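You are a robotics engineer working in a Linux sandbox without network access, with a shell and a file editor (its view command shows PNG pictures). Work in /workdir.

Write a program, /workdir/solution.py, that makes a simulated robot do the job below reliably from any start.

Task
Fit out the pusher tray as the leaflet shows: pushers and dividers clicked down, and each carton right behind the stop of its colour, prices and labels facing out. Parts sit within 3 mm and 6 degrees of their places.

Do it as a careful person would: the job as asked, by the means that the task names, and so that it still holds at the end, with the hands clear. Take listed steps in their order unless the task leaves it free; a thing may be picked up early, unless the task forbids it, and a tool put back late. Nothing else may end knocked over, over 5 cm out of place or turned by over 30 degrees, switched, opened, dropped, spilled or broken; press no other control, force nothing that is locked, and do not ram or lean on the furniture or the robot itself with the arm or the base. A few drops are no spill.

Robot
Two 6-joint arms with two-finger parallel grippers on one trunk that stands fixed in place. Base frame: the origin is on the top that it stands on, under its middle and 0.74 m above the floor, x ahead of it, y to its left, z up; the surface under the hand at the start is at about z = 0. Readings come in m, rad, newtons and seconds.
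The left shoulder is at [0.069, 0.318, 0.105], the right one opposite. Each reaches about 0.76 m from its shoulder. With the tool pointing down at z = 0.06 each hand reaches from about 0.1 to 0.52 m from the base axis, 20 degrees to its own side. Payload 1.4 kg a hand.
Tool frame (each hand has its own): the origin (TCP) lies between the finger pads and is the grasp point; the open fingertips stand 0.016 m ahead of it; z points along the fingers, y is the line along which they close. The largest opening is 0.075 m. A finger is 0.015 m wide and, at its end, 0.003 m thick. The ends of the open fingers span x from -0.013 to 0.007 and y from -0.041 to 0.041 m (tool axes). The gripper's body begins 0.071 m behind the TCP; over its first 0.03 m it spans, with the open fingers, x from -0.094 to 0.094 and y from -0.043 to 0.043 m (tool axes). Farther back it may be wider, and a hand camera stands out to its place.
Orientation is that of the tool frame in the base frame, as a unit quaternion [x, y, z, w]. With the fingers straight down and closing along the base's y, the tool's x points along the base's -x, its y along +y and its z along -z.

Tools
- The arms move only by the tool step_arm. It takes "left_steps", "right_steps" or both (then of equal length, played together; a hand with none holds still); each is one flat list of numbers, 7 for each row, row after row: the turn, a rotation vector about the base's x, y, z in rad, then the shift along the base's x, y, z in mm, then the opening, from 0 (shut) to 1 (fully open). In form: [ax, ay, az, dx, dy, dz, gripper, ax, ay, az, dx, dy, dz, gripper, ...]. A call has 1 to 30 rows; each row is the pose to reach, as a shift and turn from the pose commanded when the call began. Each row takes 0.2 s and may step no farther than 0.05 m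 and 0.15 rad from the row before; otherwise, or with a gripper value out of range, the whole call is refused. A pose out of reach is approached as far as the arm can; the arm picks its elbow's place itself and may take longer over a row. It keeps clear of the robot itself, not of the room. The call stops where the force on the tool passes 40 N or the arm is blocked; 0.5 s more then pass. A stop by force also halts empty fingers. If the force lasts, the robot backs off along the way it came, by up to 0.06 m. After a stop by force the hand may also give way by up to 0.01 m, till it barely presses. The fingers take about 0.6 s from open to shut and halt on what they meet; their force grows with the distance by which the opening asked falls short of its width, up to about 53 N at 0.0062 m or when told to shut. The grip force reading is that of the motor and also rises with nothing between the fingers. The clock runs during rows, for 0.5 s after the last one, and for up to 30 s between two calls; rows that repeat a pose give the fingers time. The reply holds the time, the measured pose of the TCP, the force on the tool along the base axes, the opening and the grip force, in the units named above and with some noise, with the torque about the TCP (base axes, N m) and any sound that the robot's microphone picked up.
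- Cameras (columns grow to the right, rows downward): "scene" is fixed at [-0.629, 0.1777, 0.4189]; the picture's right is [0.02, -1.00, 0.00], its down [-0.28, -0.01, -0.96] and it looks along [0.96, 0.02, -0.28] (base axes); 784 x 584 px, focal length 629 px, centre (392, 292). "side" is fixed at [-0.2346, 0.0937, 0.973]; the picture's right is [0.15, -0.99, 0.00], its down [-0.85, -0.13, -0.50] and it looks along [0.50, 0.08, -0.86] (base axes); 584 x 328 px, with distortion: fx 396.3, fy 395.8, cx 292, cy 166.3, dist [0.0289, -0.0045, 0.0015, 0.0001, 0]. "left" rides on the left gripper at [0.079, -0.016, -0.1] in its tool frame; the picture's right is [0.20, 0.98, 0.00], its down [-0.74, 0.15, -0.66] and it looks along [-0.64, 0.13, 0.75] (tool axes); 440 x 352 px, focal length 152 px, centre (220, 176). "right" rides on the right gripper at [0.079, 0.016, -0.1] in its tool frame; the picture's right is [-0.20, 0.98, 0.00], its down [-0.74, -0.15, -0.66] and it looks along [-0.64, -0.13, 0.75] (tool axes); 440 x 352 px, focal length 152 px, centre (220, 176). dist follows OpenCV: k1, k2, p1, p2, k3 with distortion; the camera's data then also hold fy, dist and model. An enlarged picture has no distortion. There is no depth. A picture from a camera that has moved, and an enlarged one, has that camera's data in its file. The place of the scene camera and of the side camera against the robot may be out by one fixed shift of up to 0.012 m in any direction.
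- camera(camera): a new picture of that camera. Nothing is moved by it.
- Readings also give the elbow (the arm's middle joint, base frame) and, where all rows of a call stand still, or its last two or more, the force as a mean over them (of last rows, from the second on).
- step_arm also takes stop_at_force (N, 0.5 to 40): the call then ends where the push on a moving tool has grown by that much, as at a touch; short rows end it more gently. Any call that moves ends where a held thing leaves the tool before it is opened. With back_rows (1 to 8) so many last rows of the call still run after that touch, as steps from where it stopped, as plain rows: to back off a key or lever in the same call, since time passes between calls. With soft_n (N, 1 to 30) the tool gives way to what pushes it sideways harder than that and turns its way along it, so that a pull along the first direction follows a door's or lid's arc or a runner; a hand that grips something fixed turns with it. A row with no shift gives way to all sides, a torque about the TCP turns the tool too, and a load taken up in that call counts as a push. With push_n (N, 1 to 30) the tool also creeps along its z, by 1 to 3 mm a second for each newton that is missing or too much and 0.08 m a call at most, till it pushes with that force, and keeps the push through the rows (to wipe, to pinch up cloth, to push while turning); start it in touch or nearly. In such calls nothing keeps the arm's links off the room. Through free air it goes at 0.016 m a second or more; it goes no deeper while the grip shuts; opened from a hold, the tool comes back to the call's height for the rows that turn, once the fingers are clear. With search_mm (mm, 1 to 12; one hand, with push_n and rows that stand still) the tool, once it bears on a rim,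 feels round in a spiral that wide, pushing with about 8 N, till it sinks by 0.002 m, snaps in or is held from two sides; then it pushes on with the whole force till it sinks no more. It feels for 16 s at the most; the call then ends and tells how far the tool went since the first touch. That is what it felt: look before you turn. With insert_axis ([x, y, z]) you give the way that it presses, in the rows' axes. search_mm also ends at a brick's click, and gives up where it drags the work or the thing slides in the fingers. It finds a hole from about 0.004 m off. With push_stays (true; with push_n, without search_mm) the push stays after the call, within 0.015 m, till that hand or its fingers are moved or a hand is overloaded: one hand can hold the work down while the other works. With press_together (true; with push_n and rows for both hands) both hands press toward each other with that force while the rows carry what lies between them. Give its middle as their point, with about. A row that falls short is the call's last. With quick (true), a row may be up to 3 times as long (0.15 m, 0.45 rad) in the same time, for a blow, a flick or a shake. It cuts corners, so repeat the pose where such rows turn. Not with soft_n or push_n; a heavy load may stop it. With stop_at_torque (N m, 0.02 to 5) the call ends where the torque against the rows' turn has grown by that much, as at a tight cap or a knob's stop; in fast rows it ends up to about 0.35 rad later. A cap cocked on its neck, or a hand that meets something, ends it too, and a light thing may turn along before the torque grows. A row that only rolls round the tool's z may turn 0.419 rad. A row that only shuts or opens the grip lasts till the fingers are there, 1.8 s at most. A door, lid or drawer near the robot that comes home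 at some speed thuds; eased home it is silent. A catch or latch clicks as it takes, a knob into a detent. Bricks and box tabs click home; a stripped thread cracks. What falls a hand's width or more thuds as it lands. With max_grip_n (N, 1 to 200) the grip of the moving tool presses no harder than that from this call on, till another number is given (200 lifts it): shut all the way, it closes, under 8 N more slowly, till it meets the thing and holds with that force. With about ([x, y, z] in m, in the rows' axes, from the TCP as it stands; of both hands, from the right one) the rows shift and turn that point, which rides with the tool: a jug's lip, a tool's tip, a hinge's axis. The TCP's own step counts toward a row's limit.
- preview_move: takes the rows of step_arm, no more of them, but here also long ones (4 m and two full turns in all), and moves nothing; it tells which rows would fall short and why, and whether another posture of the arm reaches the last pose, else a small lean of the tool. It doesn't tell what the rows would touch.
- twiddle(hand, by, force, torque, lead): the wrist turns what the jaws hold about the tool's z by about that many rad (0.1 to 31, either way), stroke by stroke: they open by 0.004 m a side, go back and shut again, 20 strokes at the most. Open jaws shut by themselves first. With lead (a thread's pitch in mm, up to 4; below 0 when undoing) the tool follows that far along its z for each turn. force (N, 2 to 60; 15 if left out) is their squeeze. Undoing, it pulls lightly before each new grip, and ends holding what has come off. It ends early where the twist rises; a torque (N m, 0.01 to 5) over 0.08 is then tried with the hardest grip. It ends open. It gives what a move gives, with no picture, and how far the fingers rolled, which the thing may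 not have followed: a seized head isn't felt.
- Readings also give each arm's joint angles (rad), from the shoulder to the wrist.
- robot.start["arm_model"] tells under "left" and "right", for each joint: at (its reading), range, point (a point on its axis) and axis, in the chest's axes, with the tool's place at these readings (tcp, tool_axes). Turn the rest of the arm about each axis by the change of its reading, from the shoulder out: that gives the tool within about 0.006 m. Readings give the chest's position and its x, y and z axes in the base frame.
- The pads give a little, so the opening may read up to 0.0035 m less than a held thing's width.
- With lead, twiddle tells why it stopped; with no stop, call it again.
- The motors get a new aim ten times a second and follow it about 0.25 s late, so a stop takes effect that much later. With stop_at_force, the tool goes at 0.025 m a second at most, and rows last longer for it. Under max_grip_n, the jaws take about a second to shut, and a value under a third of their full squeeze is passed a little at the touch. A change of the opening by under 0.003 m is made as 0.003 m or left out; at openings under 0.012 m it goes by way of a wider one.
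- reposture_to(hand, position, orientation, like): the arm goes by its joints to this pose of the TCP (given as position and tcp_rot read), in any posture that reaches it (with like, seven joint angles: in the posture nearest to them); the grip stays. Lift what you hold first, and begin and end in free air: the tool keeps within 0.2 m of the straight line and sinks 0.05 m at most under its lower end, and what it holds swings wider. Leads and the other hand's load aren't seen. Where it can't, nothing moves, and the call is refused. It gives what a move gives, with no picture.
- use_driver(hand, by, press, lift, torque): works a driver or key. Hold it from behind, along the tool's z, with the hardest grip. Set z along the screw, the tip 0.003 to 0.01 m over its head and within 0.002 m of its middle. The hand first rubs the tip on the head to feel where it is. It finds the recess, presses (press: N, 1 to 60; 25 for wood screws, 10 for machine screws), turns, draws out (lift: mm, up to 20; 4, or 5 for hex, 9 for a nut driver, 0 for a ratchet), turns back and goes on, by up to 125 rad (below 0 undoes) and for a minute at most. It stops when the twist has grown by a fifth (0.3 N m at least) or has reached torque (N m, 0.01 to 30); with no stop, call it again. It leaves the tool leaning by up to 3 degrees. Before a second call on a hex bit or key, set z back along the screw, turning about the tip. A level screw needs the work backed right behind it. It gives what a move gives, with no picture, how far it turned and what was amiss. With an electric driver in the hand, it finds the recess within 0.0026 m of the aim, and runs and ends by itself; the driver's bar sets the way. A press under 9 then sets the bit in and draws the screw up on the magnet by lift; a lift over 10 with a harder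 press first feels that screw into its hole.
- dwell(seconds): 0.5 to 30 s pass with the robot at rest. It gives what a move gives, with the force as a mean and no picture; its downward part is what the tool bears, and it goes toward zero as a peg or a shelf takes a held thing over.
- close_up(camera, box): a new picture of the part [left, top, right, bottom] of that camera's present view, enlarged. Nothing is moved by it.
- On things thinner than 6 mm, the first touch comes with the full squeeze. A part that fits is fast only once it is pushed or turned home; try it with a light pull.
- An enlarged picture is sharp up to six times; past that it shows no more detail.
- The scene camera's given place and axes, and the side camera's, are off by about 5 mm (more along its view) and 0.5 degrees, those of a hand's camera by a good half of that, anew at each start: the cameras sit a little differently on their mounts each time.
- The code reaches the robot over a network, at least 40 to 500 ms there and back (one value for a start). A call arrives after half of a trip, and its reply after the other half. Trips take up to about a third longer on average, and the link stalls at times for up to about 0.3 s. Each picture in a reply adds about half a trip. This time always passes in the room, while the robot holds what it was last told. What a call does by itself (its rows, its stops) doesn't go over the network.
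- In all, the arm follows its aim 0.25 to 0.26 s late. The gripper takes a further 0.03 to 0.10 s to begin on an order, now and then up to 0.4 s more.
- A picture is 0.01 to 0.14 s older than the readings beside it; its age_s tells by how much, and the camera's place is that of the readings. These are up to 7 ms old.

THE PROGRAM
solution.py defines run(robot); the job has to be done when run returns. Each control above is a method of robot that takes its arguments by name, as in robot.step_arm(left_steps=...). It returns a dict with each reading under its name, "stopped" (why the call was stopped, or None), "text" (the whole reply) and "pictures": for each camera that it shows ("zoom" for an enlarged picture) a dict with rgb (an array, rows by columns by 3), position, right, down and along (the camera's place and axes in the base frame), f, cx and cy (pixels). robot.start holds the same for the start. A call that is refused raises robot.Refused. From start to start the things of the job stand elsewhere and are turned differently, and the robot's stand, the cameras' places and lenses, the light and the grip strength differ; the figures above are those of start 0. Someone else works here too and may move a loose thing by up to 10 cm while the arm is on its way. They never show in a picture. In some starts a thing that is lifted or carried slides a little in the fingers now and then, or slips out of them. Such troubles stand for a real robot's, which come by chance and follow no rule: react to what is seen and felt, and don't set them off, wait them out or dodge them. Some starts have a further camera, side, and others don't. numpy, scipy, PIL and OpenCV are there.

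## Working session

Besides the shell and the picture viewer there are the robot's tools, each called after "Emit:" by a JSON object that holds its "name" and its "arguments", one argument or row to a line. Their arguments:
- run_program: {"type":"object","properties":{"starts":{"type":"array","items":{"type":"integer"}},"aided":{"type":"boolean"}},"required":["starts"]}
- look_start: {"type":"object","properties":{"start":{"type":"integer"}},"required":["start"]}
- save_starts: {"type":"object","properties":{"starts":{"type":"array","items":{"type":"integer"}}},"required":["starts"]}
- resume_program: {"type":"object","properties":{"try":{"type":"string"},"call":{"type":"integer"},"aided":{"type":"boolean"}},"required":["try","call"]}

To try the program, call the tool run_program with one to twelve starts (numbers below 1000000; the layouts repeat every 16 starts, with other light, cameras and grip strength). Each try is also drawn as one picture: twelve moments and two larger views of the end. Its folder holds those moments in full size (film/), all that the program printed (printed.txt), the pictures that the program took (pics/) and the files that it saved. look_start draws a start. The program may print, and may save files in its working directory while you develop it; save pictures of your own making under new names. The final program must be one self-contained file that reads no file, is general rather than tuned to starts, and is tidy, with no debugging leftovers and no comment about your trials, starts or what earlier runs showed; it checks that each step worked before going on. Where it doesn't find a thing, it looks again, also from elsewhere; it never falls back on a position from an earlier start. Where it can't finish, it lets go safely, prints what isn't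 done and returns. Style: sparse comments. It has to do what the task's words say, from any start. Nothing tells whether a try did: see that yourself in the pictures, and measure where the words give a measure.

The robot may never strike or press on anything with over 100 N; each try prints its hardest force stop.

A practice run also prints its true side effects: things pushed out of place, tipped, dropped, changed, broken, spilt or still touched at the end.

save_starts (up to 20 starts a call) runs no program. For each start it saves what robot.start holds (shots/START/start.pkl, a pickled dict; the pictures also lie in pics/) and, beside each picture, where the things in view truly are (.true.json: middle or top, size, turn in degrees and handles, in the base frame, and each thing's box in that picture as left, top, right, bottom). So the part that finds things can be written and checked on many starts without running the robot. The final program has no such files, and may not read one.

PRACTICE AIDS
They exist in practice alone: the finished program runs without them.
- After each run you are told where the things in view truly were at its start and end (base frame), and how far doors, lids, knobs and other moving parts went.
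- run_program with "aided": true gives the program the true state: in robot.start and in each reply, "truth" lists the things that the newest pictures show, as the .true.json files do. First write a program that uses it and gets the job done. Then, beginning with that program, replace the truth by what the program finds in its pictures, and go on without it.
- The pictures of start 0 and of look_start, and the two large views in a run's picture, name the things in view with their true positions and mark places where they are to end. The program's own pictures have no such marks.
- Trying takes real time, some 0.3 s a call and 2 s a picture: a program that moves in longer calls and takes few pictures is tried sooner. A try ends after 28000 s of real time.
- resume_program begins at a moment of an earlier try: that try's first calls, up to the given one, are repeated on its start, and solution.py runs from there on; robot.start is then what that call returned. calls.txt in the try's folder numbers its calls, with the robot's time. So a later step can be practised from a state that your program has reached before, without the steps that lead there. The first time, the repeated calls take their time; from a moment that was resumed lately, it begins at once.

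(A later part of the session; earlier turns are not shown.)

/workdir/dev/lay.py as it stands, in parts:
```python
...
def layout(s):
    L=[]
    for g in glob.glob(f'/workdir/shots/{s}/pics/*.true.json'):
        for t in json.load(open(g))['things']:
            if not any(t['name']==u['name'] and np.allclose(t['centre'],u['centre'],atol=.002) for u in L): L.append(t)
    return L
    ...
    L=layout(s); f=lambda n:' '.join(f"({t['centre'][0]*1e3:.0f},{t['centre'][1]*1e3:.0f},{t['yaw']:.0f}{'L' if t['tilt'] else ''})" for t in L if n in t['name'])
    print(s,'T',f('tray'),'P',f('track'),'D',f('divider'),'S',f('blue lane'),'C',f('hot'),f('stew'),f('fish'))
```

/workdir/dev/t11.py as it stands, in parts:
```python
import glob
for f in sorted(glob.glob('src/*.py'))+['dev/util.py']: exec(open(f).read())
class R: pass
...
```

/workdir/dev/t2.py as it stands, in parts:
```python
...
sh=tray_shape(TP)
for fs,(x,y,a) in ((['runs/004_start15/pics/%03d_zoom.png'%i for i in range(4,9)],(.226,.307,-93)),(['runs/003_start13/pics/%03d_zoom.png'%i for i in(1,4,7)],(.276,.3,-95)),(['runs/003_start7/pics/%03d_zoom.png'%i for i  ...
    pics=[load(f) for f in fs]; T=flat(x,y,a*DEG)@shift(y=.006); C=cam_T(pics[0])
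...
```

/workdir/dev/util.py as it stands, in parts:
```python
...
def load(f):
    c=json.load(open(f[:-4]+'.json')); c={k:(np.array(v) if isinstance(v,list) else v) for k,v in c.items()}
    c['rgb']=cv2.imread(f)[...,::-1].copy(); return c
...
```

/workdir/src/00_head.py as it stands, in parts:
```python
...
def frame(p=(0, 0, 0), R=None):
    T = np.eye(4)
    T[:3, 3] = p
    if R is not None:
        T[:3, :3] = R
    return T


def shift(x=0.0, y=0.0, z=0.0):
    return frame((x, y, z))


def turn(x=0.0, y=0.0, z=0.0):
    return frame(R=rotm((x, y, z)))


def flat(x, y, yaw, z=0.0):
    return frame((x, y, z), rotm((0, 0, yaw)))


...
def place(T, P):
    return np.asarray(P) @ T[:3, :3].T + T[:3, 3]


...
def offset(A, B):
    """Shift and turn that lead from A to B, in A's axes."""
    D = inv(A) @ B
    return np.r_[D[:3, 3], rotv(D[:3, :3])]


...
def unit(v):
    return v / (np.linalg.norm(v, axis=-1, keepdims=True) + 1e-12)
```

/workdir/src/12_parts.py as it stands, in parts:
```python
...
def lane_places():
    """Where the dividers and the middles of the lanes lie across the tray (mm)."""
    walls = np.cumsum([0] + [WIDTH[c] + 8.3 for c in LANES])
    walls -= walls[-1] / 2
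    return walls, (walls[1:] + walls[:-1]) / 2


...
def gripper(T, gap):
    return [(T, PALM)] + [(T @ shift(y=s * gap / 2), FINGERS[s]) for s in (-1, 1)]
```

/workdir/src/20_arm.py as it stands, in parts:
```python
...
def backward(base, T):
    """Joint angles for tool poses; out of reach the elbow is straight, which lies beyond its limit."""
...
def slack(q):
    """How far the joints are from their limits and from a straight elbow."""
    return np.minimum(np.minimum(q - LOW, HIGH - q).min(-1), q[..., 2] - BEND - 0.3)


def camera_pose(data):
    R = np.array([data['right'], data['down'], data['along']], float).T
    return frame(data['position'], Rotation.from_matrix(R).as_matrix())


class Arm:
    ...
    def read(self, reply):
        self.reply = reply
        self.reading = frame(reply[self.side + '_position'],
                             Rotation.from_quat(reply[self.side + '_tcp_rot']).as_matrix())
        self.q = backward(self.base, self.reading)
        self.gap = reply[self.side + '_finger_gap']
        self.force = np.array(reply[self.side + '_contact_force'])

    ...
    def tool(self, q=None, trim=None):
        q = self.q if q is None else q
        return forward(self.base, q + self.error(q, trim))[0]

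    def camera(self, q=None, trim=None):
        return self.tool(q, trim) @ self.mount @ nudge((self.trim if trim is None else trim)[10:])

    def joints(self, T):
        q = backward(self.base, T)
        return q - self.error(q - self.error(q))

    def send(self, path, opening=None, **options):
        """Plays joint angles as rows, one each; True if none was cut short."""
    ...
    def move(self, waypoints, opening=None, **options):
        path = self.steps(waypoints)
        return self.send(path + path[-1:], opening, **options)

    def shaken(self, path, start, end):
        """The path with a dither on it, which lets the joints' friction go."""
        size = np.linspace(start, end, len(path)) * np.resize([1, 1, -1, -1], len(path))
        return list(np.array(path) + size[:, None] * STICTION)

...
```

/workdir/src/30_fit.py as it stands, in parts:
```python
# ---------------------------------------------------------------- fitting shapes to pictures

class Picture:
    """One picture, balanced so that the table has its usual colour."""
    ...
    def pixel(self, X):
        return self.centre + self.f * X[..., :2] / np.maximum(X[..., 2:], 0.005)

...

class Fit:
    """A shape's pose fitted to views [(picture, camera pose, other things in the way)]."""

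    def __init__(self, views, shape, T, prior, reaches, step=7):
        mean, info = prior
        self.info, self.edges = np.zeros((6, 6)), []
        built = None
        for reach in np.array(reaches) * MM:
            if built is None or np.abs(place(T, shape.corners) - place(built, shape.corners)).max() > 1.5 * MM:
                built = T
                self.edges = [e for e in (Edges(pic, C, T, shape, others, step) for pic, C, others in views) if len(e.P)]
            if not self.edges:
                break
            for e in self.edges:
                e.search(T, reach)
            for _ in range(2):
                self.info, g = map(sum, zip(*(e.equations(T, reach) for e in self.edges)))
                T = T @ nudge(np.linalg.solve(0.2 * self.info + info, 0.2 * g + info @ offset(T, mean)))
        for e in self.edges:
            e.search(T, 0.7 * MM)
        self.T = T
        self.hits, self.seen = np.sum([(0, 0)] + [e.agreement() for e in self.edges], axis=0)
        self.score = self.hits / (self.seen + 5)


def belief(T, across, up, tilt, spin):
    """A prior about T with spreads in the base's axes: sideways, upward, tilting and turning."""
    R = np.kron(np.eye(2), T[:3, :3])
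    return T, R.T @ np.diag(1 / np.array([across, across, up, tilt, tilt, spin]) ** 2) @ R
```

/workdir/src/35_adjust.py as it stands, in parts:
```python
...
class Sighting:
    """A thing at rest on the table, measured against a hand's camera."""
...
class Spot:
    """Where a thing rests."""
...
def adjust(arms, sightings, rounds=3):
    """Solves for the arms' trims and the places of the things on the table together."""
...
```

```bash
cd /workdir; sed -i 's/^class Fit:/class Fit:/' src/30_fit.py; cat > dev/build.sh <<'E'
#!/bin/bash
# usage: build.sh [dev files...]  -> solution.py
cd /workdir; cat src/*.py "$@" > solution.py; python3 -c "import ast;ast.parse(open('solution.py').read())" && wc -l solution.py
E
chmod +x dev/build.sh; cat > dev/x0.py <<'E'
import pickle,time
np.set_printoptions(linewidth=200,suppress=True,precision=1)
LOG=open('log.txt','a')
def log(*a): print(*a,file=LOG,flush=True)
U=np.array([1e3]*3+[1/DEG]*3)
DOWN=frame(R=np.array([[0,-1,0],[-1,0,0],[0,0,-1.]]))
def tpose(t):
    T=flat(*t['centre'][:2],t['yaw']*DEG,t['foot_top_z'][0])
    return T@shift(y=.004) if 'tray' in t['name'] else T
def shape_of(n):
    for k,s in(('tray',TRAY),('track',PUSHER),('divider',DIVIDER),('red lane',STOPS['red']),('green lane',STOPS['green']),('blue lane',STOPS['blue']),('hot',CARTONS['red']),('stew',CARTONS['green']),('fish',CARTONS['blue'])):
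        if k in n: return s
class X:
    def __init__(s,robot,side):
        s.r=robot; s.a=Arm(robot,side); s.S=[]; s.things=[]; s.held=None; s.n=0
        for t in robot.start.get('truth',[]):
            if shape_of(t['name']): sp=Spot(tpose(t)); sp.shape=shape_of(t['name']); sp.name=t['name']; s.things.append(sp)
        s.tray=next((t for t in s.things if t.shape is TRAY),None)
    def near(s,shape,x,y): return min((t for t in s.things if t.shape is shape),key=lambda t:np.hypot(*(t.T[:2,3]-(x,y))))
    def shoot(s,zooms=()):
        a=s.a; o=s.r.camera(camera=a.side); d=o['pictures'][a.side]; s.truth=o.get('truth',[]); s.q=backward(a.base,camera_pose(d)@inv(a.mount)); s.C=a.camera(s.q)
        s.pics=[Picture(d)]
        for P,k in zooms:
            u,v=s.pics[0].pixel(place(inv(s.C),P)); w,h=440/k,352/k; l=int(np.clip(u-w/2,0,440-w)); t=int(np.clip(v-h/2,0,352-h))
            s.pics.append(Picture(s.r.close_up(camera=a.side,box=[l,t,int(l+w),int(t+h)])['pictures']['zoom'],s.pics[0].table))
    def views(s,but):
        H=s.a.tool(s.q); o=gripper(H,s.a.gap)+[(t.T if t is not s.held else H@s.G,t.shape) for t in s.things if t is not but]
        return [(p,s.C,o) for p in s.pics]
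    def find(s,t,rng,step):
        V=s.views(t); best=None
        for w in itertools.product(np.arange(-rng,rng+.01,step)*DEG,repeat=2):
            T=s.C@turn(*w)@inv(s.C)@t.T; F=Fit(V[:1],t.shape,T,belief(T,.02,.01,.05,.05),np.array([3,2,1.3,.8,.5,.3])*step*1.2,10)
            if best is None or F.score>best.score: best=F
        F=Fit(V,t.shape,best.T,belief(best.T,.02,.01,.05,.05),[2,1.5,1,.7]); log('find',t.name,round(F.score,2),round(F.seen),offset(t.T,F.T)*U); return F
    def note(s,t,F):
        s.S.append(Sighting(s.a,s.q,t,s.C,F)); adjust([s.a],s.S); s.C=s.a.camera(s.q)
    def show(s,fits,name):
        ims=[]
        for p in s.pics:
            im=cv2.resize(p.rgb.clip(0,255).astype('u1'),None,fx=1.5,fy=1.5,interpolation=cv2.INTER_CUBIC)
            for F in fits:
                for e in F.edges:
                    if e.pic is p:
                        for u,d,w,sc in zip(e.found-e.miss[:,None]*e.normal,e.miss,e.clear,e.scale): cv2.circle(im,tuple(np.round((u*1.5-.5)*8).astype(int)),8,(0,255,0) if abs(d)<np.hypot(.8,.00035*sc) and w>0 else (255,0,0),-1,cv2.LINE_AA,3)
            ims.append(cv2.resize(im,(660,528)))
        cv2.imwrite(name+'.png',np.hstack(ims)[...,::-1])
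    def go(s,T,**k):
        q=s.a.joints(T)
        if slack(q)<0: log('LIMIT',q)
        ok=s.a.move([q],**k)
        if not ok: log('STOP',s.a.reply['text'][:300])
    def aimcam(s,P,dist,az,el,roll):
        v=np.array([np.cos(el)*np.cos(az),np.cos(el)*np.sin(az),-np.sin(el)]); x=unit(np.cross(v,UP))*-1
        C=frame(P-dist*v,np.c_[x,np.cross(v,x),v])@turn(z=roll)@turn(x=-.35); return C@inv(s.a.mount)
    def calibrate(s):
        a=s.a; rng=np.random.default_rng(0); Q=[]
        while len(Q)<300:
            T=s.aimcam(s.tray.T[:3,3],rng.uniform(.22,.33),rng.uniform(-3.14,3.14),rng.uniform(.9,1.5),rng.uniform(-.5,.5)); q=backward(a.base,T)
            if slack(q)>.08 and T[2,3]>.16 and np.hypot(*(T[:2,3]-a.base[:2]))>.15 and abs(q[4]-1.57)<.7 and T[2,2]<-.6: Q.append(q)
        Q=np.array(Q); ch=[Q[np.abs(Q-a.q).sum(1).argmin()]]
        for i in range(5): ch.append(Q[np.min([np.abs((Q-c)*[2,1,1,1,1.5,.7]).sum(1) for c in ch],0).argmax()])
        for i,q in enumerate(ch):
            a.move([(q+a.q)/2+[0,-.1,-.05,0,0,0],q,q,q]); s.shoot([(s.tray.T[:3,3],2)]); F=s.find(s.tray,6 if i<3 else 2,2)
            if F.score>.4: s.note(s.tray,F)
            log('trim',a.trim[:10]/DEG,a.trim[10:]*U)
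    def settle(s,T,**k):
        for i in range(3):
            s.a.settle(T,**k); e=offset(T,s.a.tool())*U
            if np.abs(e[:3]).max()<1 and np.abs(e[3:]).max()<.3: break
        log(' settled',i,e)
    def grab(s,t,G,opening,**k):
        a=s.a; s.go(shift(z=.11)@t.T@G,opening=opening); s.go(shift(z=.075)@t.T@G); a.move([a.joints(shift(z=.075)@t.T@G)]*2); s.shoot([(t.T[:3,3],2)]); F=s.find(t,2,2); s.show([F],'seen%d'%s.n); s.note(t,F)
        T=s.C@s.S[-1].M; s.settle(shift(z=.015)@T@G)
        a.send(a.shaken(np.linspace(a.joints(shift(z=.015)@T@G),a.joints(T@G),14),1,.9)+[a.joints(T@G)]*2); log(' down',offset(T@G,a.tool())*U)
        a.send([a.joints(T@G)]*4,opening=0,**k); log(' shut',a.gap,a.reply[a.side+'_grasp_force'],offset(T@G,a.tool())*U)
        s.held=t; s.G=inv(a.tool())@T; s.go(shift(z=.02)@T@G); s.go(shift(z=.09)@T@G); a.move([a.joints(shift(z=.09)@T@G)]*2); s.shoot(); F=s.heldfit([4,3,2,1.5,1,.7]); s.show([F],'held%d'%s.n); log(' G vs plan',offset(inv(G),s.G)*U); s.n+=1
    def heldfit(s,reaches=(2,1.5,1,.7,.5)):
        H=s.a.tool(s.q); T=H@s.G; F=Fit(s.views(s.held),s.held.shape,T,belief(T,.002,.002,.02,.01),reaches); log(' held',round(F.score,2),round(F.seen),offset(T,F.T)*U,'sd',np.sqrt(np.diag(np.linalg.inv(.2*F.info+np.eye(6))))*U); s.G=inv(H)@F.T; return F
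    def measure(s,seat,name,reach=(3,2,1.5,1,.7,.5)):
        t=s.tray; s.shoot([(place(t.T@seat,[0,-.085,.005]),3),(place(t.T@seat,[0,.085,.005]),3)] if s.held.shape in(PUSHER,DIVIDER) else [(place(t.T@seat,[0,0,.015]),3)])
        F1=s.heldfit(); F=Fit(s.views(t),TRAY,t.T,belief(t.T,.004,.003,.01,.01),reach); s.show([F,F1],name); s.trayT=F.T
        log(' tray',round(F.score,2),round(F.seen),offset(t.T,F.T)*U,'PART-SEAT',offset(F.T@seat,F1.T)*U); return F.T@seat
    def said(s,tag):
        a=s.a; t=a.reply['text']; log(tag,'F',a.force,'gap',a.gap,'stop',a.reply['stopped'],'|',' '.join(l for l in t.split('\n') if not l.startswith(('left_','right_','chest','clock')))[:300])
    def truthof(s,*names):
        o=s.r.camera(camera='side'); T=[t for t in o['truth'] if 'tray' in t['name']]
        for t in o['truth']:
            if T and t is not T[0] and np.hypot(*(np.array(t['centre'])-T[0]['centre'])[:2])<.125: log('  TRUE',t['name'],(place(inv(tpose(T[0])),t['centre'])*1e3),t['yaw']-T[0]['yaw'],t['tilt'])
        log('  TRUE tray',T and (T[0]['centre'],T[0]['yaw']))
    def save(s,name):
        r=s.r; s.r=s.a.robot=None; s.a.reply=None; pickle.dump(dict(trim=s.a.trim,mount=s.a.mount,aim=s.a.aim,opening=s.a.opening,things=[(t.name,t.T) for t in s.things],held=s.held and s.things.index(s.held),G=getattr(s,'G',None)),open(name,'wb')); s.r=s.a.robot=r
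def grip(y,z,tilt): return shift(0,y,z)@turn(x=tilt*DEG)@DOWN
E
cat > dev/x1.py <<'E'
def run(robot):
    x=X(robot,'left'); a=x.a; x.calibrate()
    walls,lanes=lane_places()
    p=x.near(PUSHER,.338,.139); G=grip(-.031,.0185,20); x.grab(p,G,.045)
    seat=shift(lanes[2]*MM,0,FLOOR*MM); S=x.tray.T@seat
    x.go(shift(z=.06)@S@inv(x.G))
    for i in range(3):
        x.settle(S@shift(z=.016)@inv(x.G)); S=x.measure(seat,'m%d'%i)
    x.truthof()
    q0,q1=a.joints(S@shift(z=.016)@inv(x.G)),a.joints(S@shift(z=.004)@inv(x.G))
    a.send(a.shaken(np.linspace(q0,q1,20),1,1)+[q1]*2); x.said('down'); log(offset(S@inv(x.G),a.tool())*U); x.measure(seat,'m3'); x.truthof()
    for z in(0,-.004,-.008,-.012,-.018,-.025):
        q0,q1=q1,a.joints(S@shift(z=z)@inv(x.G))
        a.send(a.shaken(np.linspace(q0,q1,8),1,1)+[q1]*3); x.said('press %g'%z); log(offset(S,a.tool()@x.G)*U)
    x.measure(seat,'m4'); x.truthof()
E
dev/build.sh dev/x0.py dev/x1.py
```

```text
700 solution.py
```

Emit:
{"name": "run_program", "arguments": {
  "starts": [13],
  "aided": true
}}

```text
start 13: the program crashed; ended at 105 s after 51 calls; force stops 0; side effects: pusher is still touched; picture: runs/008_start13/film.png
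truly, at the start (base frame, m): shelf tray middle [0.276, 0.3, 0.013], turned -95.0 degrees; red lane stop middle [0.134, 0.499, 0.034], turned -106.0 degrees; hot spice carton middle [0.093, 0.024, 0.048], turned -101.0 degrees; green lane stop middle [0.177, 0.649, 0.034], turned -106.0 degrees; stew spice carton middle [0.152, 0.123, 0.048], turned -16.0 degrees; blue lane stop middle [0.155, 0.574, 0.034], turned -106.0 degrees; fish spice carton middle [0.191, 0.045, 0.048], turned -82.0 degrees; pusher track middle [0.338, 0.139, 0.017], turned -84.0 degrees; pusher track middle [0.363, 0.07, 0.017], turned -96.0 degrees; pusher track middle [0.434, -0.101, 0.017], turned 144.0 degrees; shelf divider middle [0.367, 0.452, 0.026], turned -97.0 degrees; shelf divider middle [0.365, 0.506, 0.026], turned -88.0 degrees; shelf divider middle [0.325, 0.546, 0.026], turned -88.0 degrees; shelf divider middle [0.355, 0.615, 0.026], turned -76.0 degrees; pusher paddle middle [0.379, 0.144, 0.033], slid to 0.0002 (shut 0.0, open 0.114); pusher paddle middle [0.409, -0.134, 0.033], slid to 0.0002 (shut 0.0, open 0.114)
truly, at the end (base frame, m): shelf tray middle [0.276, 0.3, 0.013], turned -95.0 degrees; red lane stop middle [0.134, 0.499, 0.034], turned -106.0 degrees; hot spice carton middle [0.093, 0.024, 0.048], turned -101.0 degrees; green lane stop middle [0.177, 0.649, 0.034], turned -106.0 degrees; stew spice carton middle [0.151, 0.122, 0.048], turned -18.0 degrees; blue lane stop middle [0.155, 0.574, 0.034], turned -106.0 degrees; fish spice carton middle [0.191, 0.045, 0.048], turned -82.0 degrees; pusher track middle [0.282, 0.225, 0.053], turned -15.0 degrees; pusher track middle [0.368, 0.07, 0.017], turned -96.0 degrees; pusher track middle [0.434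, -0.101, 0.017], turned 144.0 degrees; shelf divider middle [0.367, 0.452, 0.026], turned -97.0 degrees; shelf divider middle [0.365, 0.506, 0.026], turned -88.0 degrees; shelf divider middle [0.325, 0.546, 0.026], turned -88.0 degrees; shelf divider middle [0.355, 0.615, 0.026], turned -76.0 degrees; pusher paddle middle [0.322, 0.207, 0.059], slid to 0.0002 (shut 0.0, open 0.114); pusher paddle middle [0.409, -0.134, 0.033], slid to 0.0002 (shut 0.0, open 0.114)
truly, parts that move: pusher paddle slides from 0 (shut) to 114 (open) mm: 0.2 at the start, 0.2 to 0.2 on the way, 0.2 at the end
Traceback (most recent call last):
  File "solution.py", line 694, in run
    x.truthof()
    ~~~~~~~~~^^
  File "solution.py", line 681, in truthof
    if T and t is not T[0] and np.hypot(*(np.array(t['centre'])-T[0]['centre'])[:2])<.125: log('  TRUE',t['name'],(place(inv(tpose(T[0])),t['centre'])*1e3),t['yaw']-T[0]['yaw'],t['tilt'])
                                                                                                                                                            ~^^^^^^^
KeyError: 'yaw'
```

```bash
cd /workdir/runs/008_start13; cat log.txt; ls; python3 -c "
import cv2,numpy as np
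a=cv2.imread('seen0.png');b=cv2.imread('held0.png');c=cv2.imread('m2.png')
cv2.imwrite('/workdir/v/a.png',cv2.resize(np.vstack([np.hstack([a,b]),c]),None,fx=.8,fy=.8,interpolation=cv2.INTER_AREA))"
```

```text
find shelf tray 0.9 485 [-4.3 10.5  1.4  3.5  0.6 -1.1]
trim [-0.   0.4  0.3  2.6  0.6  0.1  0.1  0.1  0.  -0. ] [ 0.   0.3 -0.4  0.  -0.  -0. ]
find shelf tray 0.74 484 [ 0.4 -1.2  1.6  0.6  0.6  0.5]
trim [-0.1  0.1  0.8  2.8  0.7 -1.5 -0.4  0.2  0.  -0. ] [-0.6  0.2 -0.5 -0.1  0.   0. ]
find shelf tray 0.8 491 [-0.   6.3  1.9  0.5  0.2 -0.1]
trim [-0.3  0.1  0.7  3.1  0.6 -1.4 -0.9  0.2  0.5  0.1] [-1.7 -0.5 -0.4 -0.  -0.1 -0. ]
find shelf tray 0.8 439 [ 1.9  0.5 -0.1  0.1 -0.4  0.1]
trim [-0.9 -0.   0.7  3.3  0.6 -1.1 -0.7  0.2  0.5  0.4] [-1.8 -0.8 -0.4 -0.1 -0.1 -0. ]
find shelf tray 0.74 475 [ 4.   0.1 -0.8 -0.3 -0.5 -0.2]
trim [-1.4 -0.3  0.7  3.5  0.5 -1.2 -0.5  0.2  0.4  0.7] [-2.  -1.3 -0.3 -0.1 -0.1 -0. ]
find shelf tray 0.85 506 [ 0.1  0.4 -0.4 -0.2 -0.2  0.3]
trim [-1.6 -0.3  0.7  3.5  0.5 -1.1 -0.4  0.2  0.4  0.7] [-2.  -1.4 -0.4 -0.1 -0.1 -0. ]
find pusher track 0.82 131 [  6.8 -22.5   1.9   1.   -0.3  -1.8]
 settled 2 [-0.2 -0.6 -0.1 -0.1 -0.  -0. ]
 down [-0.5 -0.4 -2.   0.3  0.1  0. ]
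 shut 0.0092 60.0 [-2.9 -3.4 -3.7  1.1 -0.3 -0.1]
 held 0.06 27 [-0.9 -0.  -0.1  0.  -0.   0. ] sd [  5.2 996.8  32.2  32.4  18.7   8.7]
 G vs plan [-4.9 -1.6 -4.6 -0.3  1.1  0.3]
 settled 2 [ 0.6  0.1  0.3 -0.  -0.1  0.1]
 held 0.04 112 [-0.3  0.5  0.4 -0.3  0.1 -0.1] sd [ 1.4  4.4 17.  11.5  5.7  1.6]
 tray 0.86 458 [ 1.5 -0.4  0.7  0.2 -0.4  0.1] PART-SEAT [-1.8  0.7 15.1 -0.4  0.5 -0.3]
 settled 0 [-0.9  0.3  0.1 -0.  -0.1 -0.2]
 held 0.06 111 [-0.5  0.9  0.7 -0.4 -0.1 -0.1] sd [ 1.5  5.8 17.4 11.7  4.5  1.7]
 tray 0.86 451 [ 1.1 -0.3  0.7  0.2 -0.4  0.1] PART-SEAT [-0.7  2.1 17.1 -0.3 -0.2  0.2]
 settled 0 [ 0.8 -0.5 -0.3  0.1  0.2  0.2]
 held 0.08 108 [-0.3 -0.1  0.  -0.1 -0.1 -0.1] sd [ 1.2  2.4 11.5  7.   4.1  1. ]
 tray 0.86 456 [ 1.3 -0.1  0.8  0.2 -0.4  0.1] PART-SEAT [ 0.1 -0.7 16.  -0.2 -0.1 -0.3]
  TRUE pusher track [74.2  8.5 53. ] 80.0 89
calls.txt
film
film.png
held0.png
log.txt
m0.png
m1.png
m2.png
pics
printed.txt
seen0.png
solution.py
```

View /workdir/v/a.png

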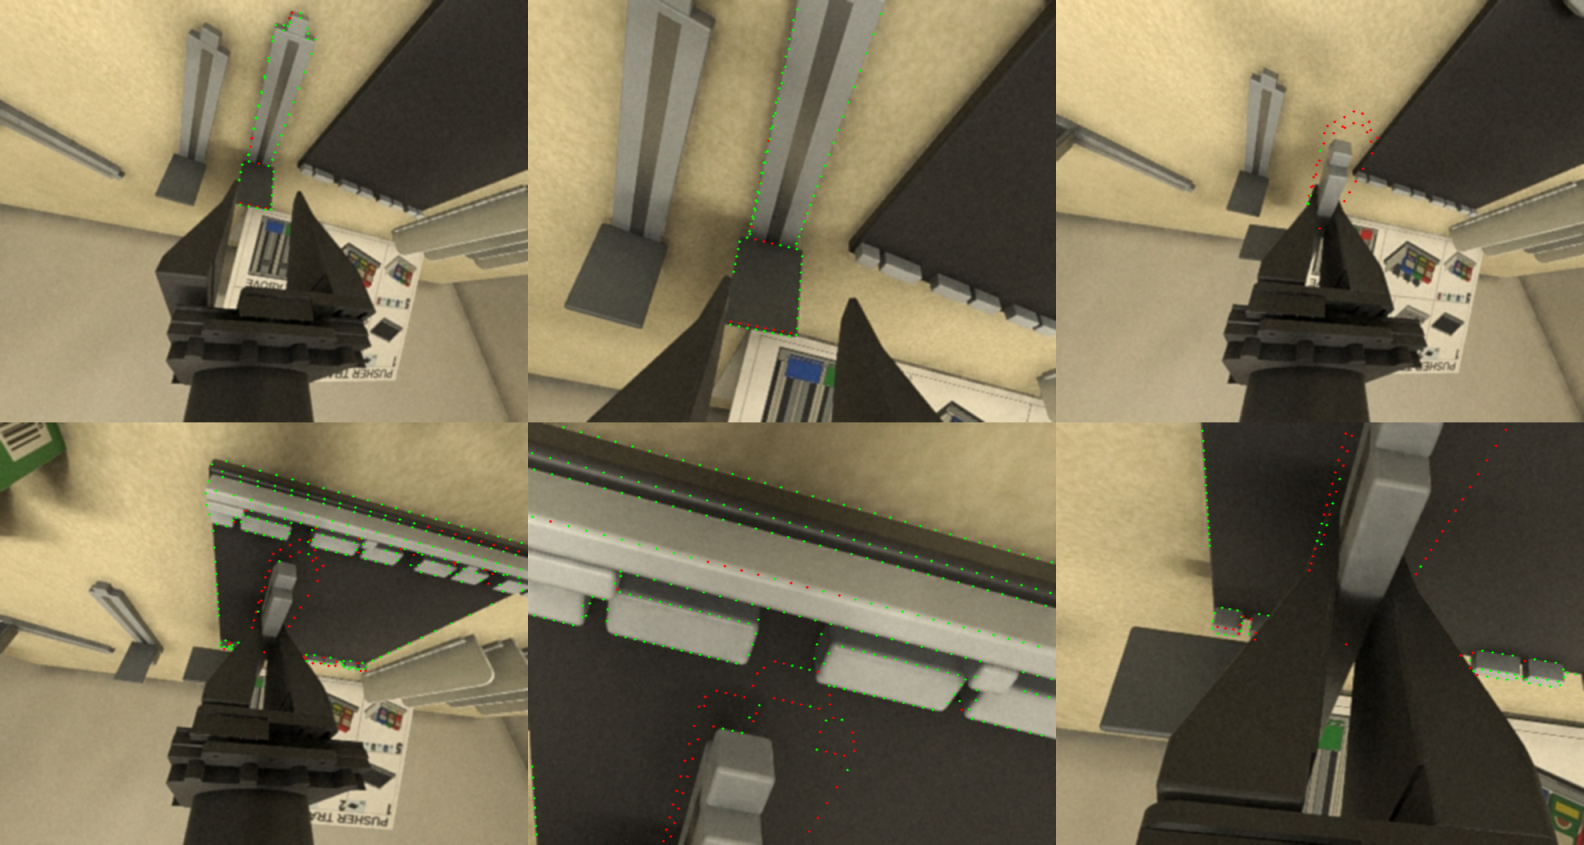

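```bash
cd /workdir/runs/008_start13; cut -c1-90 calls.txt | sed -n 17,36p; ls film; python3 -c "
import cv2,glob,numpy as np
f=sorted(glob.glob('film/*.png'));a=[cv2.imread(x) for x in f];print(a[0].shape)
cv2.imwrite('/workdir/v/a.png',np.hstack(a[4:7]))"
```

```text
17 34.5 s close_up
18 41.2 s step_arm
19 42.2 s step_arm
20 42.2 s camera
21 42.3 s close_up
22 44.7 s step_arm
23 45.6 s step_arm
24 46.8 s step_arm
25 46.8 s camera
26 46.9 s close_up
27 53.0 s step_arm
28 58.8 s step_arm
29 64.6 s step_arm
30 68.3 s step_arm
31 69.9 s step_arm
32 70.8 s step_arm
33 72.0 s step_arm
34 73.2 s step_arm
35 73.2 s camera
36 74.8 s step_arm
00_0s.png
01_10s.png
02_26s.png
03_33s.png
04_47s.png
05_53s.png
06_65s.png
07_70s.png
08_87s.png
09_92s.png
10_105s.png
11_105s.png
(400, 640, 3)
```

```bash
cd /workdir/runs/008_start13; python3 -c "
import cv2,glob,numpy as np
f=sorted(glob.glob('film/*.png'));a=[cv2.imread(x) for x in f]
cv2.imwrite('/workdir/v/a.png',np.hstack(a[6:8]))"
```

```text
(no output)
```

View /workdir/v/a.png

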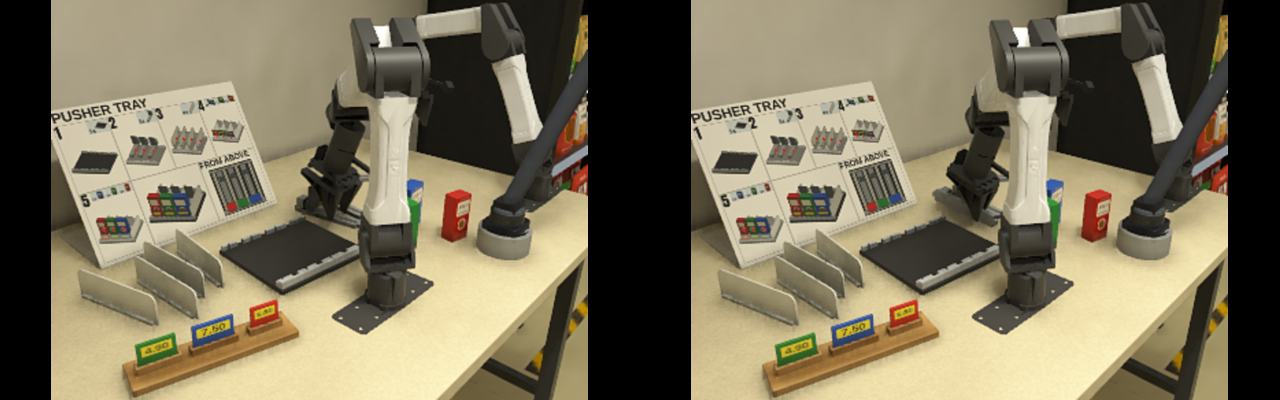

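```bash
cd /workdir; cat > solution.py <<'E'
import numpy as np,cv2
def run(robot):
    c=robot.camera(camera='scene')['pictures']['scene']; d=np.array([.315,.137,.03])-c['position']; u=c['cx']+c['f']*(d@c['right'])/(d@c['along']); v=c['cy']+c['f']*(d@c['down'])/(d@c['along'])
    ims=[]
    def shot():
        a=robot.close_up(camera='scene',box=[int(u-65),int(v-55),int(u+65),int(v+42)]); b=robot.close_up(camera='left',box=[150,110,290,222])
        ims.append(np.vstack([cv2.resize(x['pictures']['zoom']['rgb'],(560,430)) for x in(a,b)])); print([(t['centre'],t.get('yaw'),t.get('tilt')) for t in b['truth'] if 'track' in t['name']])
    shot()
    for g in(.028,.02):
        o=robot.step_arm(left_steps=[0,0,0,0,0,0,g/.075]*3); print(o['left_finger_gap'],o['left_grasp_force'],o['left_position']); shot()
    cv2.imwrite('/workdir/v/a.png',np.hstack(ims)[...,::-1])
E
```

```text
(no output)
```

Emit:
{"name": "resume_program", "arguments": {
  "try": "008_start13",
  "call": 30,
  "aided": true
}}

```text
start 13: the program ran to its end; ended at 71 s after 9 calls; force stops 0; side effects: pusher is still touched; picture: runs/009_start13/film.png
truly, at the start (base frame, m): shelf tray middle [0.276, 0.3, 0.013], turned -95.0 degrees; red lane stop middle [0.134, 0.499, 0.034], turned -106.0 degrees; hot spice carton middle [0.093, 0.024, 0.048], turned -101.0 degrees; green lane stop middle [0.177, 0.649, 0.034], turned -106.0 degrees; stew spice carton middle [0.152, 0.123, 0.048], turned -16.0 degrees; blue lane stop middle [0.155, 0.574, 0.034], turned -106.0 degrees; fish spice carton middle [0.191, 0.045, 0.048], turned -82.0 degrees; pusher track middle [0.338, 0.139, 0.017], turned -84.0 degrees; pusher track middle [0.363, 0.07, 0.017], turned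 -96.0 degrees; pusher track middle [0.434, -0.101, 0.017], turned 144.0 degrees; shelf divider middle [0.367, 0.452, 0.026], turned -97.0 degrees; shelf divider middle [0.365, 0.506, 0.026], turned -88.0 degrees; shelf divider middle [0.325, 0.546, 0.026], turned -88.0 degrees; shelf divider middle [0.355, 0.615, 0.026], turned -76.0 degrees; pusher paddle middle [0.379, 0.144, 0.033], slid to 0.0002 (shut 0.0, open 0.114); pusher paddle middle [0.409, -0.134, 0.033], slid to 0.0002 (shut 0.0, open 0.114)
truly, at the end (base frame, m): shelf tray middle [0.276, 0.3, 0.013], turned -95.0 degrees; red lane stop middle [0.134, 0.499, 0.034], turned -106.0 degrees; hot spice carton middle [0.093, 0.024, 0.048], turned -101.0 degrees; green lane stop middle [0.177, 0.649, 0.034], turned -106.0 degrees; stew spice carton middle [0.151, 0.122, 0.048], turned -18.0 degrees; blue lane stop middle [0.155, 0.574, 0.034], turned -106.0 degrees; fish spice carton middle [0.191, 0.045, 0.048], turned -82.0 degrees; pusher track middle [0.348, 0.123, 0.02], turned -89.0 degrees; pusher track middle [0.363, 0.07, 0.017], turned -96.0 degrees; pusher track middle [0.434, -0.101, 0.017], turned 144.0 degrees; shelf divider middle [0.367, 0.452, 0.026], turned -97.0 degrees; shelf divider middle [0.365, 0.506, 0.026], turned -88.0 degrees; shelf divider middle [0.325, 0.546, 0.026], turned -88.0 degrees; shelf divider middle [0.355, 0.615, 0.026], turned -76.0 degrees; pusher paddle middle [0.388, 0.107, 0.025], slid to 0.0002 (shut 0.0, open 0.114); pusher paddle middle [0.404, 0.065, 0.033], slid to 0.0002 (shut 0.0, open 0.114)
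truly, parts that move: pusher paddle slides from 0 (shut) to 114 (open) mm: 0.2 at the start, 0.2 to 0.2 on the way, 0.2 at the end
[([0.348, 0.116, 0.02], -87.0, 63), ([0.363, 0.07, 0.017], -96.0, 0), ([0.434, -0.101, 0.017], 144.0, 0)]
0.0281 0.1 [0.3053, 0.1235, 0.026]
[([0.348, 0.122, 0.02], -93.0, 63), ([0.363, 0.07, 0.017], -96.0, 0), ([0.434, -0.101, 0.017], 144.0, 0)]
0.02 0.1 [0.3054, 0.1234, 0.0261]
[([0.348, 0.123, 0.02], -89.0, 71), ([0.363, 0.07, 0.017], -96.0, 0), ([0.434, -0.101, 0.017], 144.0, 0)]
```

View /workdir/v/a.png

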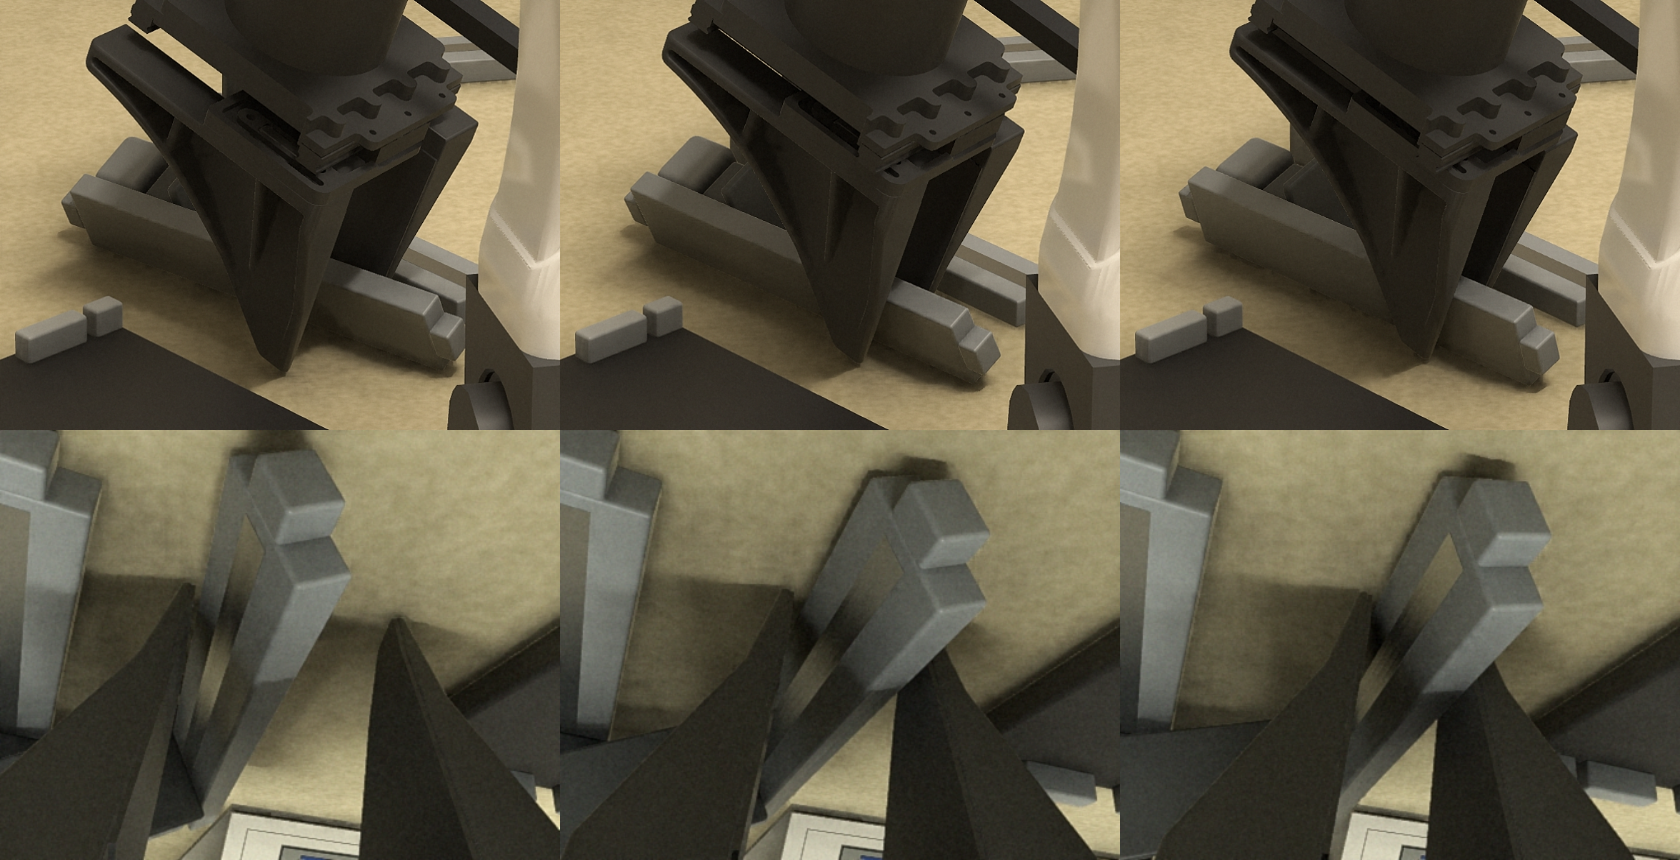

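```bash
cd /workdir; cat > dev/t12.py <<'E'
import glob,os
for f in sorted(glob.glob('src/*.py'))+['dev/util.py']: exec(open(f).read())
os.chdir('/tmp'); exec(open('/workdir/dev/x0.py').read()); LOG=sys.stdout
D='/workdir/runs/008_start13/pics/'
class R:
    start=pickle.load(open('/workdir/shots/13/start.pkl','rb'))
r=R(); sys.path.append('/workdir/dev'); import lay; r.start['truth']=lay.layout(13)
x=X(r,'left'); a=x.a
def ld(f):
    d=load(f); x.q=backward(a.base,camera_pose(d)@inv(a.mount)); x.C=a.camera(x.q); n=int(os.path.basename(f)[:3]); x.pics=[Picture(d)]; x.pics.append(Picture(load(D+'%03d_zoom.png'%(n+1)),x.pics[0].table))
fs=sorted(glob.glob(D+'*_left.png'))[1:]
T0=x.tray.T
for f in fs[:6]:
    ld(f); F=x.find(x.tray,6,2); x.note(x.tray,F); print(x.q,offset(T0,x.tray.T)*U,[round(s.misfit) for s in x.S])
print(np.sqrt(np.diag(a.doubt))[:10]/DEG)
ld(fs[6]); a.gap=.045; print(x.q)
Fs=[x.find(t,6,2) for t in(x.tray,x.near(PUSHER,.338,.139),x.near(PUSHER,.363,.07))]
for F in Fs[1:]: print(place(inv(Fs[0].T),F.T[:3,3])*1e3)
print(place(inv(T0),[[.338,.139,0],[.363,.07,0]])*1e3)
E
python3 dev/t12.py
```

```text
find shelf tray 0.9 485 [-4.3 10.5  1.4  3.5  0.6 -1.1]
[-0.1 -0.1  1.8  1.4  1.5  0. ] [ -1.  -11.1   0.    0.    0.   -1.2] [0]
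find shelf tray 0.74 484 [ 0.4 -1.2  1.6  0.6  0.6  0.5]
[ 0.5 -0.5  2.   1.5  1.8 -1.9] [  1.1 -14.7   0.    0.    0.    0.4] [1, 1]
find shelf tray 0.8 491 [-0.   6.3  1.9  0.5  0.2 -0.1]
[ 0.2 -0.7  2.1  1.5  1.8  1.6] [  2.1 -14.3   0.    0.    0.    0.1] [2, 2, 6]
find shelf tray 0.8 439 [ 1.9  0.5 -0.1  0.1 -0.4  0.1]
[-0.4 -0.4  2.   1.4  1.3 -1.7] [  4.9 -14.9   0.    0.    0.   -0.8] [3, 3, 4, 1]
find shelf tray 0.74 475 [ 4.   0.1 -0.8 -0.3 -0.5 -0.2]
[-0.5 -0.4  2.1  1.4  1.3  1.9] [  6.8 -15.7   0.    0.    0.   -1.2] [6, 3, 2, 1, 3]
find shelf tray 0.85 506 [ 0.1  0.4 -0.4 -0.2 -0.2  0.3]
[ 0.1 -0.5  2.   1.4  1.6 -0.7] [  7.3 -15.5   0.    0.    0.   -1.4] [8, 3, 2, 1, 3, 2]
[1.8 0.4 0.7 0.4 0.1 0.6 1.1 1.5 1.5 1.5]
[-0.6 -0.   1.9  0.9  1.4 -0.7]
find shelf tray 0.87 159 [ 0.7  0.5 -1.5  0.4 -0.6  0.2]
find pusher track 0.82 131 [  6.8 -22.5   1.9   1.   -0.3  -1.8]
find pusher track 0.81 141 [ 12.7 -22.2   2.6   1.   -1.1  -1.4]
[156.5  69.5   1.4]
[223.7 100.2   1.2]
[[155.   71.8   0. ]
 [221.5 102.7   0. ]]
```

```bash
cd /workdir/runs/008_start13; python3 -c "
import cv2,glob,numpy as np
f=sorted(glob.glob('film/*.png'));a=[cv2.resize(cv2.imread(x)[120:260,270:410],None,fx=3,fy=3,interpolation=cv2.INTER_CUBIC) for x in f]
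cv2.imwrite('/workdir/v/a.png',np.hstack(a[4:7]))"; sed -n 22,30p calls.txt
```

```text
22 44.7 s step_arm
23 45.6 s step_arm
24 46.8 s step_arm
25 46.8 s camera
26 46.9 s close_up
27 53.0 s step_arm
28 58.8 s step_arm
29 64.6 s step_arm
30 68.3 s step_arm
```

View /workdir/v/a.png

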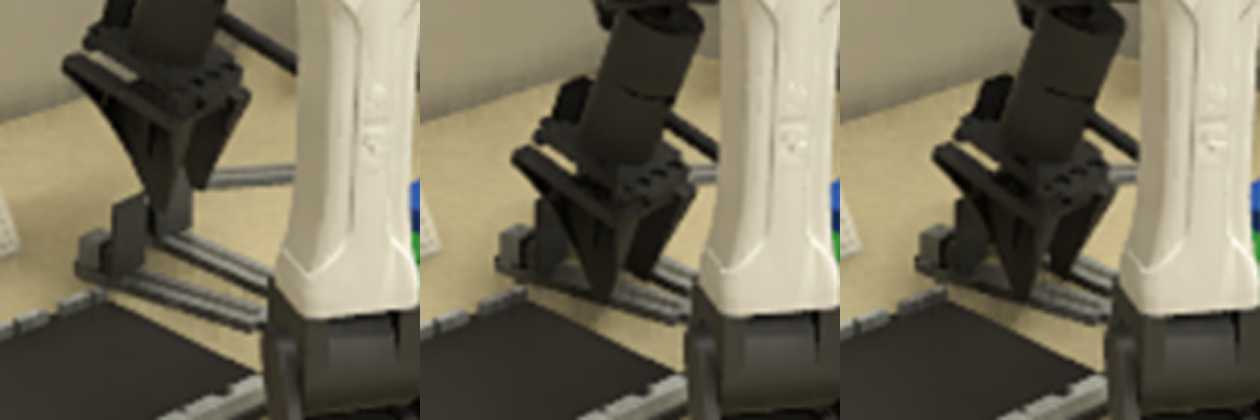

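```bash
cd /workdir; python3 - <<'E'
import sys; sys.path.append('dev'); import lay
print([t for t in lay.layout(13) if 'paddle' in t['name']][:1])
s=open('dev/x0.py').read()
s=s.replace("t['yaw']-T[0]['yaw'],t['tilt'])","t.get('yaw',0)-T[0]['yaw'],t.get('tilt'))").replace("if T and t is not T[0] and","if T and t is not T[0] and 'paddle' not in t['name'] and")
i=s.index("    def save(s,name)"); j=s.index("def grip(")
s=s[:i]+'''    def save(s,name):
        r=s.r; s.r=s.a.robot=None; pickle.dump(dump(s),open('/workdir/dev/'+name+'.pkl','wb')); s.r=s.a.robot=r; log('SAVED',name,'clock',s.a.reply['clock'])
def dump(s):
    return dict(side=s.a.side,arm={k:v for k,v in vars(s.a).items() if k!='robot'},things=[(t.name,t.T) for t in s.things],held=s.held and s.things.index(s.held),G=getattr(s,'G',None),n=s.n,S=[(v.q,s.things.index(v.spot),v.M,v.weight,v.effect) for v in s.S if v.spot is s.tray])
def restore(robot,name):
    d=pickle.load(open('/workdir/dev/'+name+'.pkl','rb')); s=X.__new__(X); s.r=robot; s.a=Arm.__new__(Arm); vars(s.a).update(d['arm']); s.a.robot=robot; s.things=[]; s.S=[]
    for n,T in d['things']: sp=Spot(T); sp.shape=shape_of(n); sp.name=n; s.things.append(sp)
    s.tray=next(t for t in s.things if t.shape is TRAY); s.held=d['held'] and s.things[d['held']]; s.G=d['G']; s.n=d['n']
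    for q,i,M,w,e in d['S']: v=Sighting.__new__(Sighting); v.arm,v.q,v.spot,v.M,v.weight,v.effect=s.a,q,s.things[i],M,w,e; s.S.append(v)
    return s
'''+s[j:]
s=s.replace("""        a=s.a; rng=np.random.default_rng(0); Q=[]""","""        a=s.a; rng=np.random.default_rng(0); Q=[]; T0=s.tray.T""").replace("""            log('trim',a.trim[:10]/DEG,a.trim[10:]*U)
""","""        log('trim',a.trim[:10]/DEG,a.trim[10:]*U)
        for t in s.things:
            if t is not s.tray: t.T=s.tray.T@inv(T0)@t.T
""")
s=s.replace("s.settle(shift(z=.015)@T@G)","s.settle(shift(z=.03)@T@G)").replace("a.joints(shift(z=.015)@T@G)","a.joints(shift(z=.03)@T@G)").replace("a.joints(T@G),14)","a.joints(T@G),20)")
open('dev/x0.py','w').write(s)
s=open('dev/x1.py').read().replace("grip(-.031,.0185,20)","grip(.063,.026,0)").replace("x.calibrate()","x.calibrate(); x.save('s13cal')").replace("    x.truthof()\n    q0","    x.truthof(); x.save('s13above')\n    q0")
open('dev/x1.py','w').write(s)
E
dev/build.sh dev/x0.py dev/x1.py
```

```text
[{'name': 'pusher paddle', 'centre': [0.379, 0.144, 0.033], 'moves': 'slides', 'axis': [-0.99, -0.1, 0.0], 'now': 0.0002, 'shut_open': [0.0, 0.114], 'box': [324, 182, 332, 199]}]
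710 solution.py
```

Emit:
{"name": "run_program", "arguments": {
  "starts": [13],
  "aided": true
}}

```text
start 13: the program ran to its end; ended at 123 s after 65 calls; force stops 0; side effects: pusher is still touched; picture: runs/010_start13/film.png
truly, at the start (base frame, m): shelf tray middle [0.276, 0.3, 0.013], turned -95.0 degrees; red lane stop middle [0.134, 0.499, 0.034], turned -106.0 degrees; hot spice carton middle [0.093, 0.024, 0.048], turned -101.0 degrees; green lane stop middle [0.177, 0.649, 0.034], turned -106.0 degrees; stew spice carton middle [0.152, 0.123, 0.048], turned -16.0 degrees; blue lane stop middle [0.155, 0.574, 0.034], turned -106.0 degrees; fish spice carton middle [0.191, 0.045, 0.048], turned -82.0 degrees; pusher track middle [0.338, 0.139, 0.017], turned -84.0 degrees; pusher track middle [0.363, 0.07, 0.017], turned -96.0 degrees; pusher track middle [0.434, -0.101, 0.017], turned 144.0 degrees; shelf divider middle [0.367, 0.452, 0.026], turned -97.0 degrees; shelf divider middle [0.365, 0.506, 0.026], turned -88.0 degrees; shelf divider middle [0.325, 0.546, 0.026], turned -88.0 degrees; shelf divider middle [0.355, 0.615, 0.026], turned -76.0 degrees; pusher paddle middle [0.379, 0.144, 0.033], slid to 0.0002 (shut 0.0, open 0.114); pusher paddle middle [0.409, -0.134, 0.033], slid to 0.0002 (shut 0.0, open 0.114)
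truly, at the end (base frame, m): shelf tray middle [0.276, 0.3, 0.013], turned -95.0 degrees; red lane stop middle [0.134, 0.499, 0.034], turned -106.0 degrees; hot spice carton middle [0.093, 0.024, 0.048], turned -101.0 degrees; green lane stop middle [0.177, 0.649, 0.034], turned -106.0 degrees; stew spice carton middle [0.152, 0.123, 0.048], turned -16.0 degrees; blue lane stop middle [0.155, 0.574, 0.034], turned -106.0 degrees; fish spice carton middle [0.191, 0.045, 0.048], turned -82.0 degrees; pusher track middle [0.275, 0.244, 0.03], turned -94.0 degrees; pusher track middle [0.363, 0.07, 0.017], turned -96.0 degrees; pusher track middle [0.434, -0.101, 0.017], turned 144.0 degrees; shelf divider middle [0.367, 0.452, 0.026], turned -97.0 degrees; shelf divider middle [0.365, 0.506, 0.026], turned -88.0 degrees; shelf divider middle [0.325, 0.546, 0.026], turned -88.0 degrees; shelf divider middle [0.355, 0.615, 0.026], turned -76.0 degrees; pusher paddle middle [0.316, 0.24, 0.045], slid to 0.0002 (shut 0.0, open 0.114); pusher paddle middle [0.409, -0.134, 0.033], slid to 0.0002 (shut 0.0, open 0.114)
truly, parts that move: pusher paddle slides from 0 (shut) to 114 (open) mm: 0.2 at the start, 0.2 to 0.2 on the way, 0.2 at the end
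```

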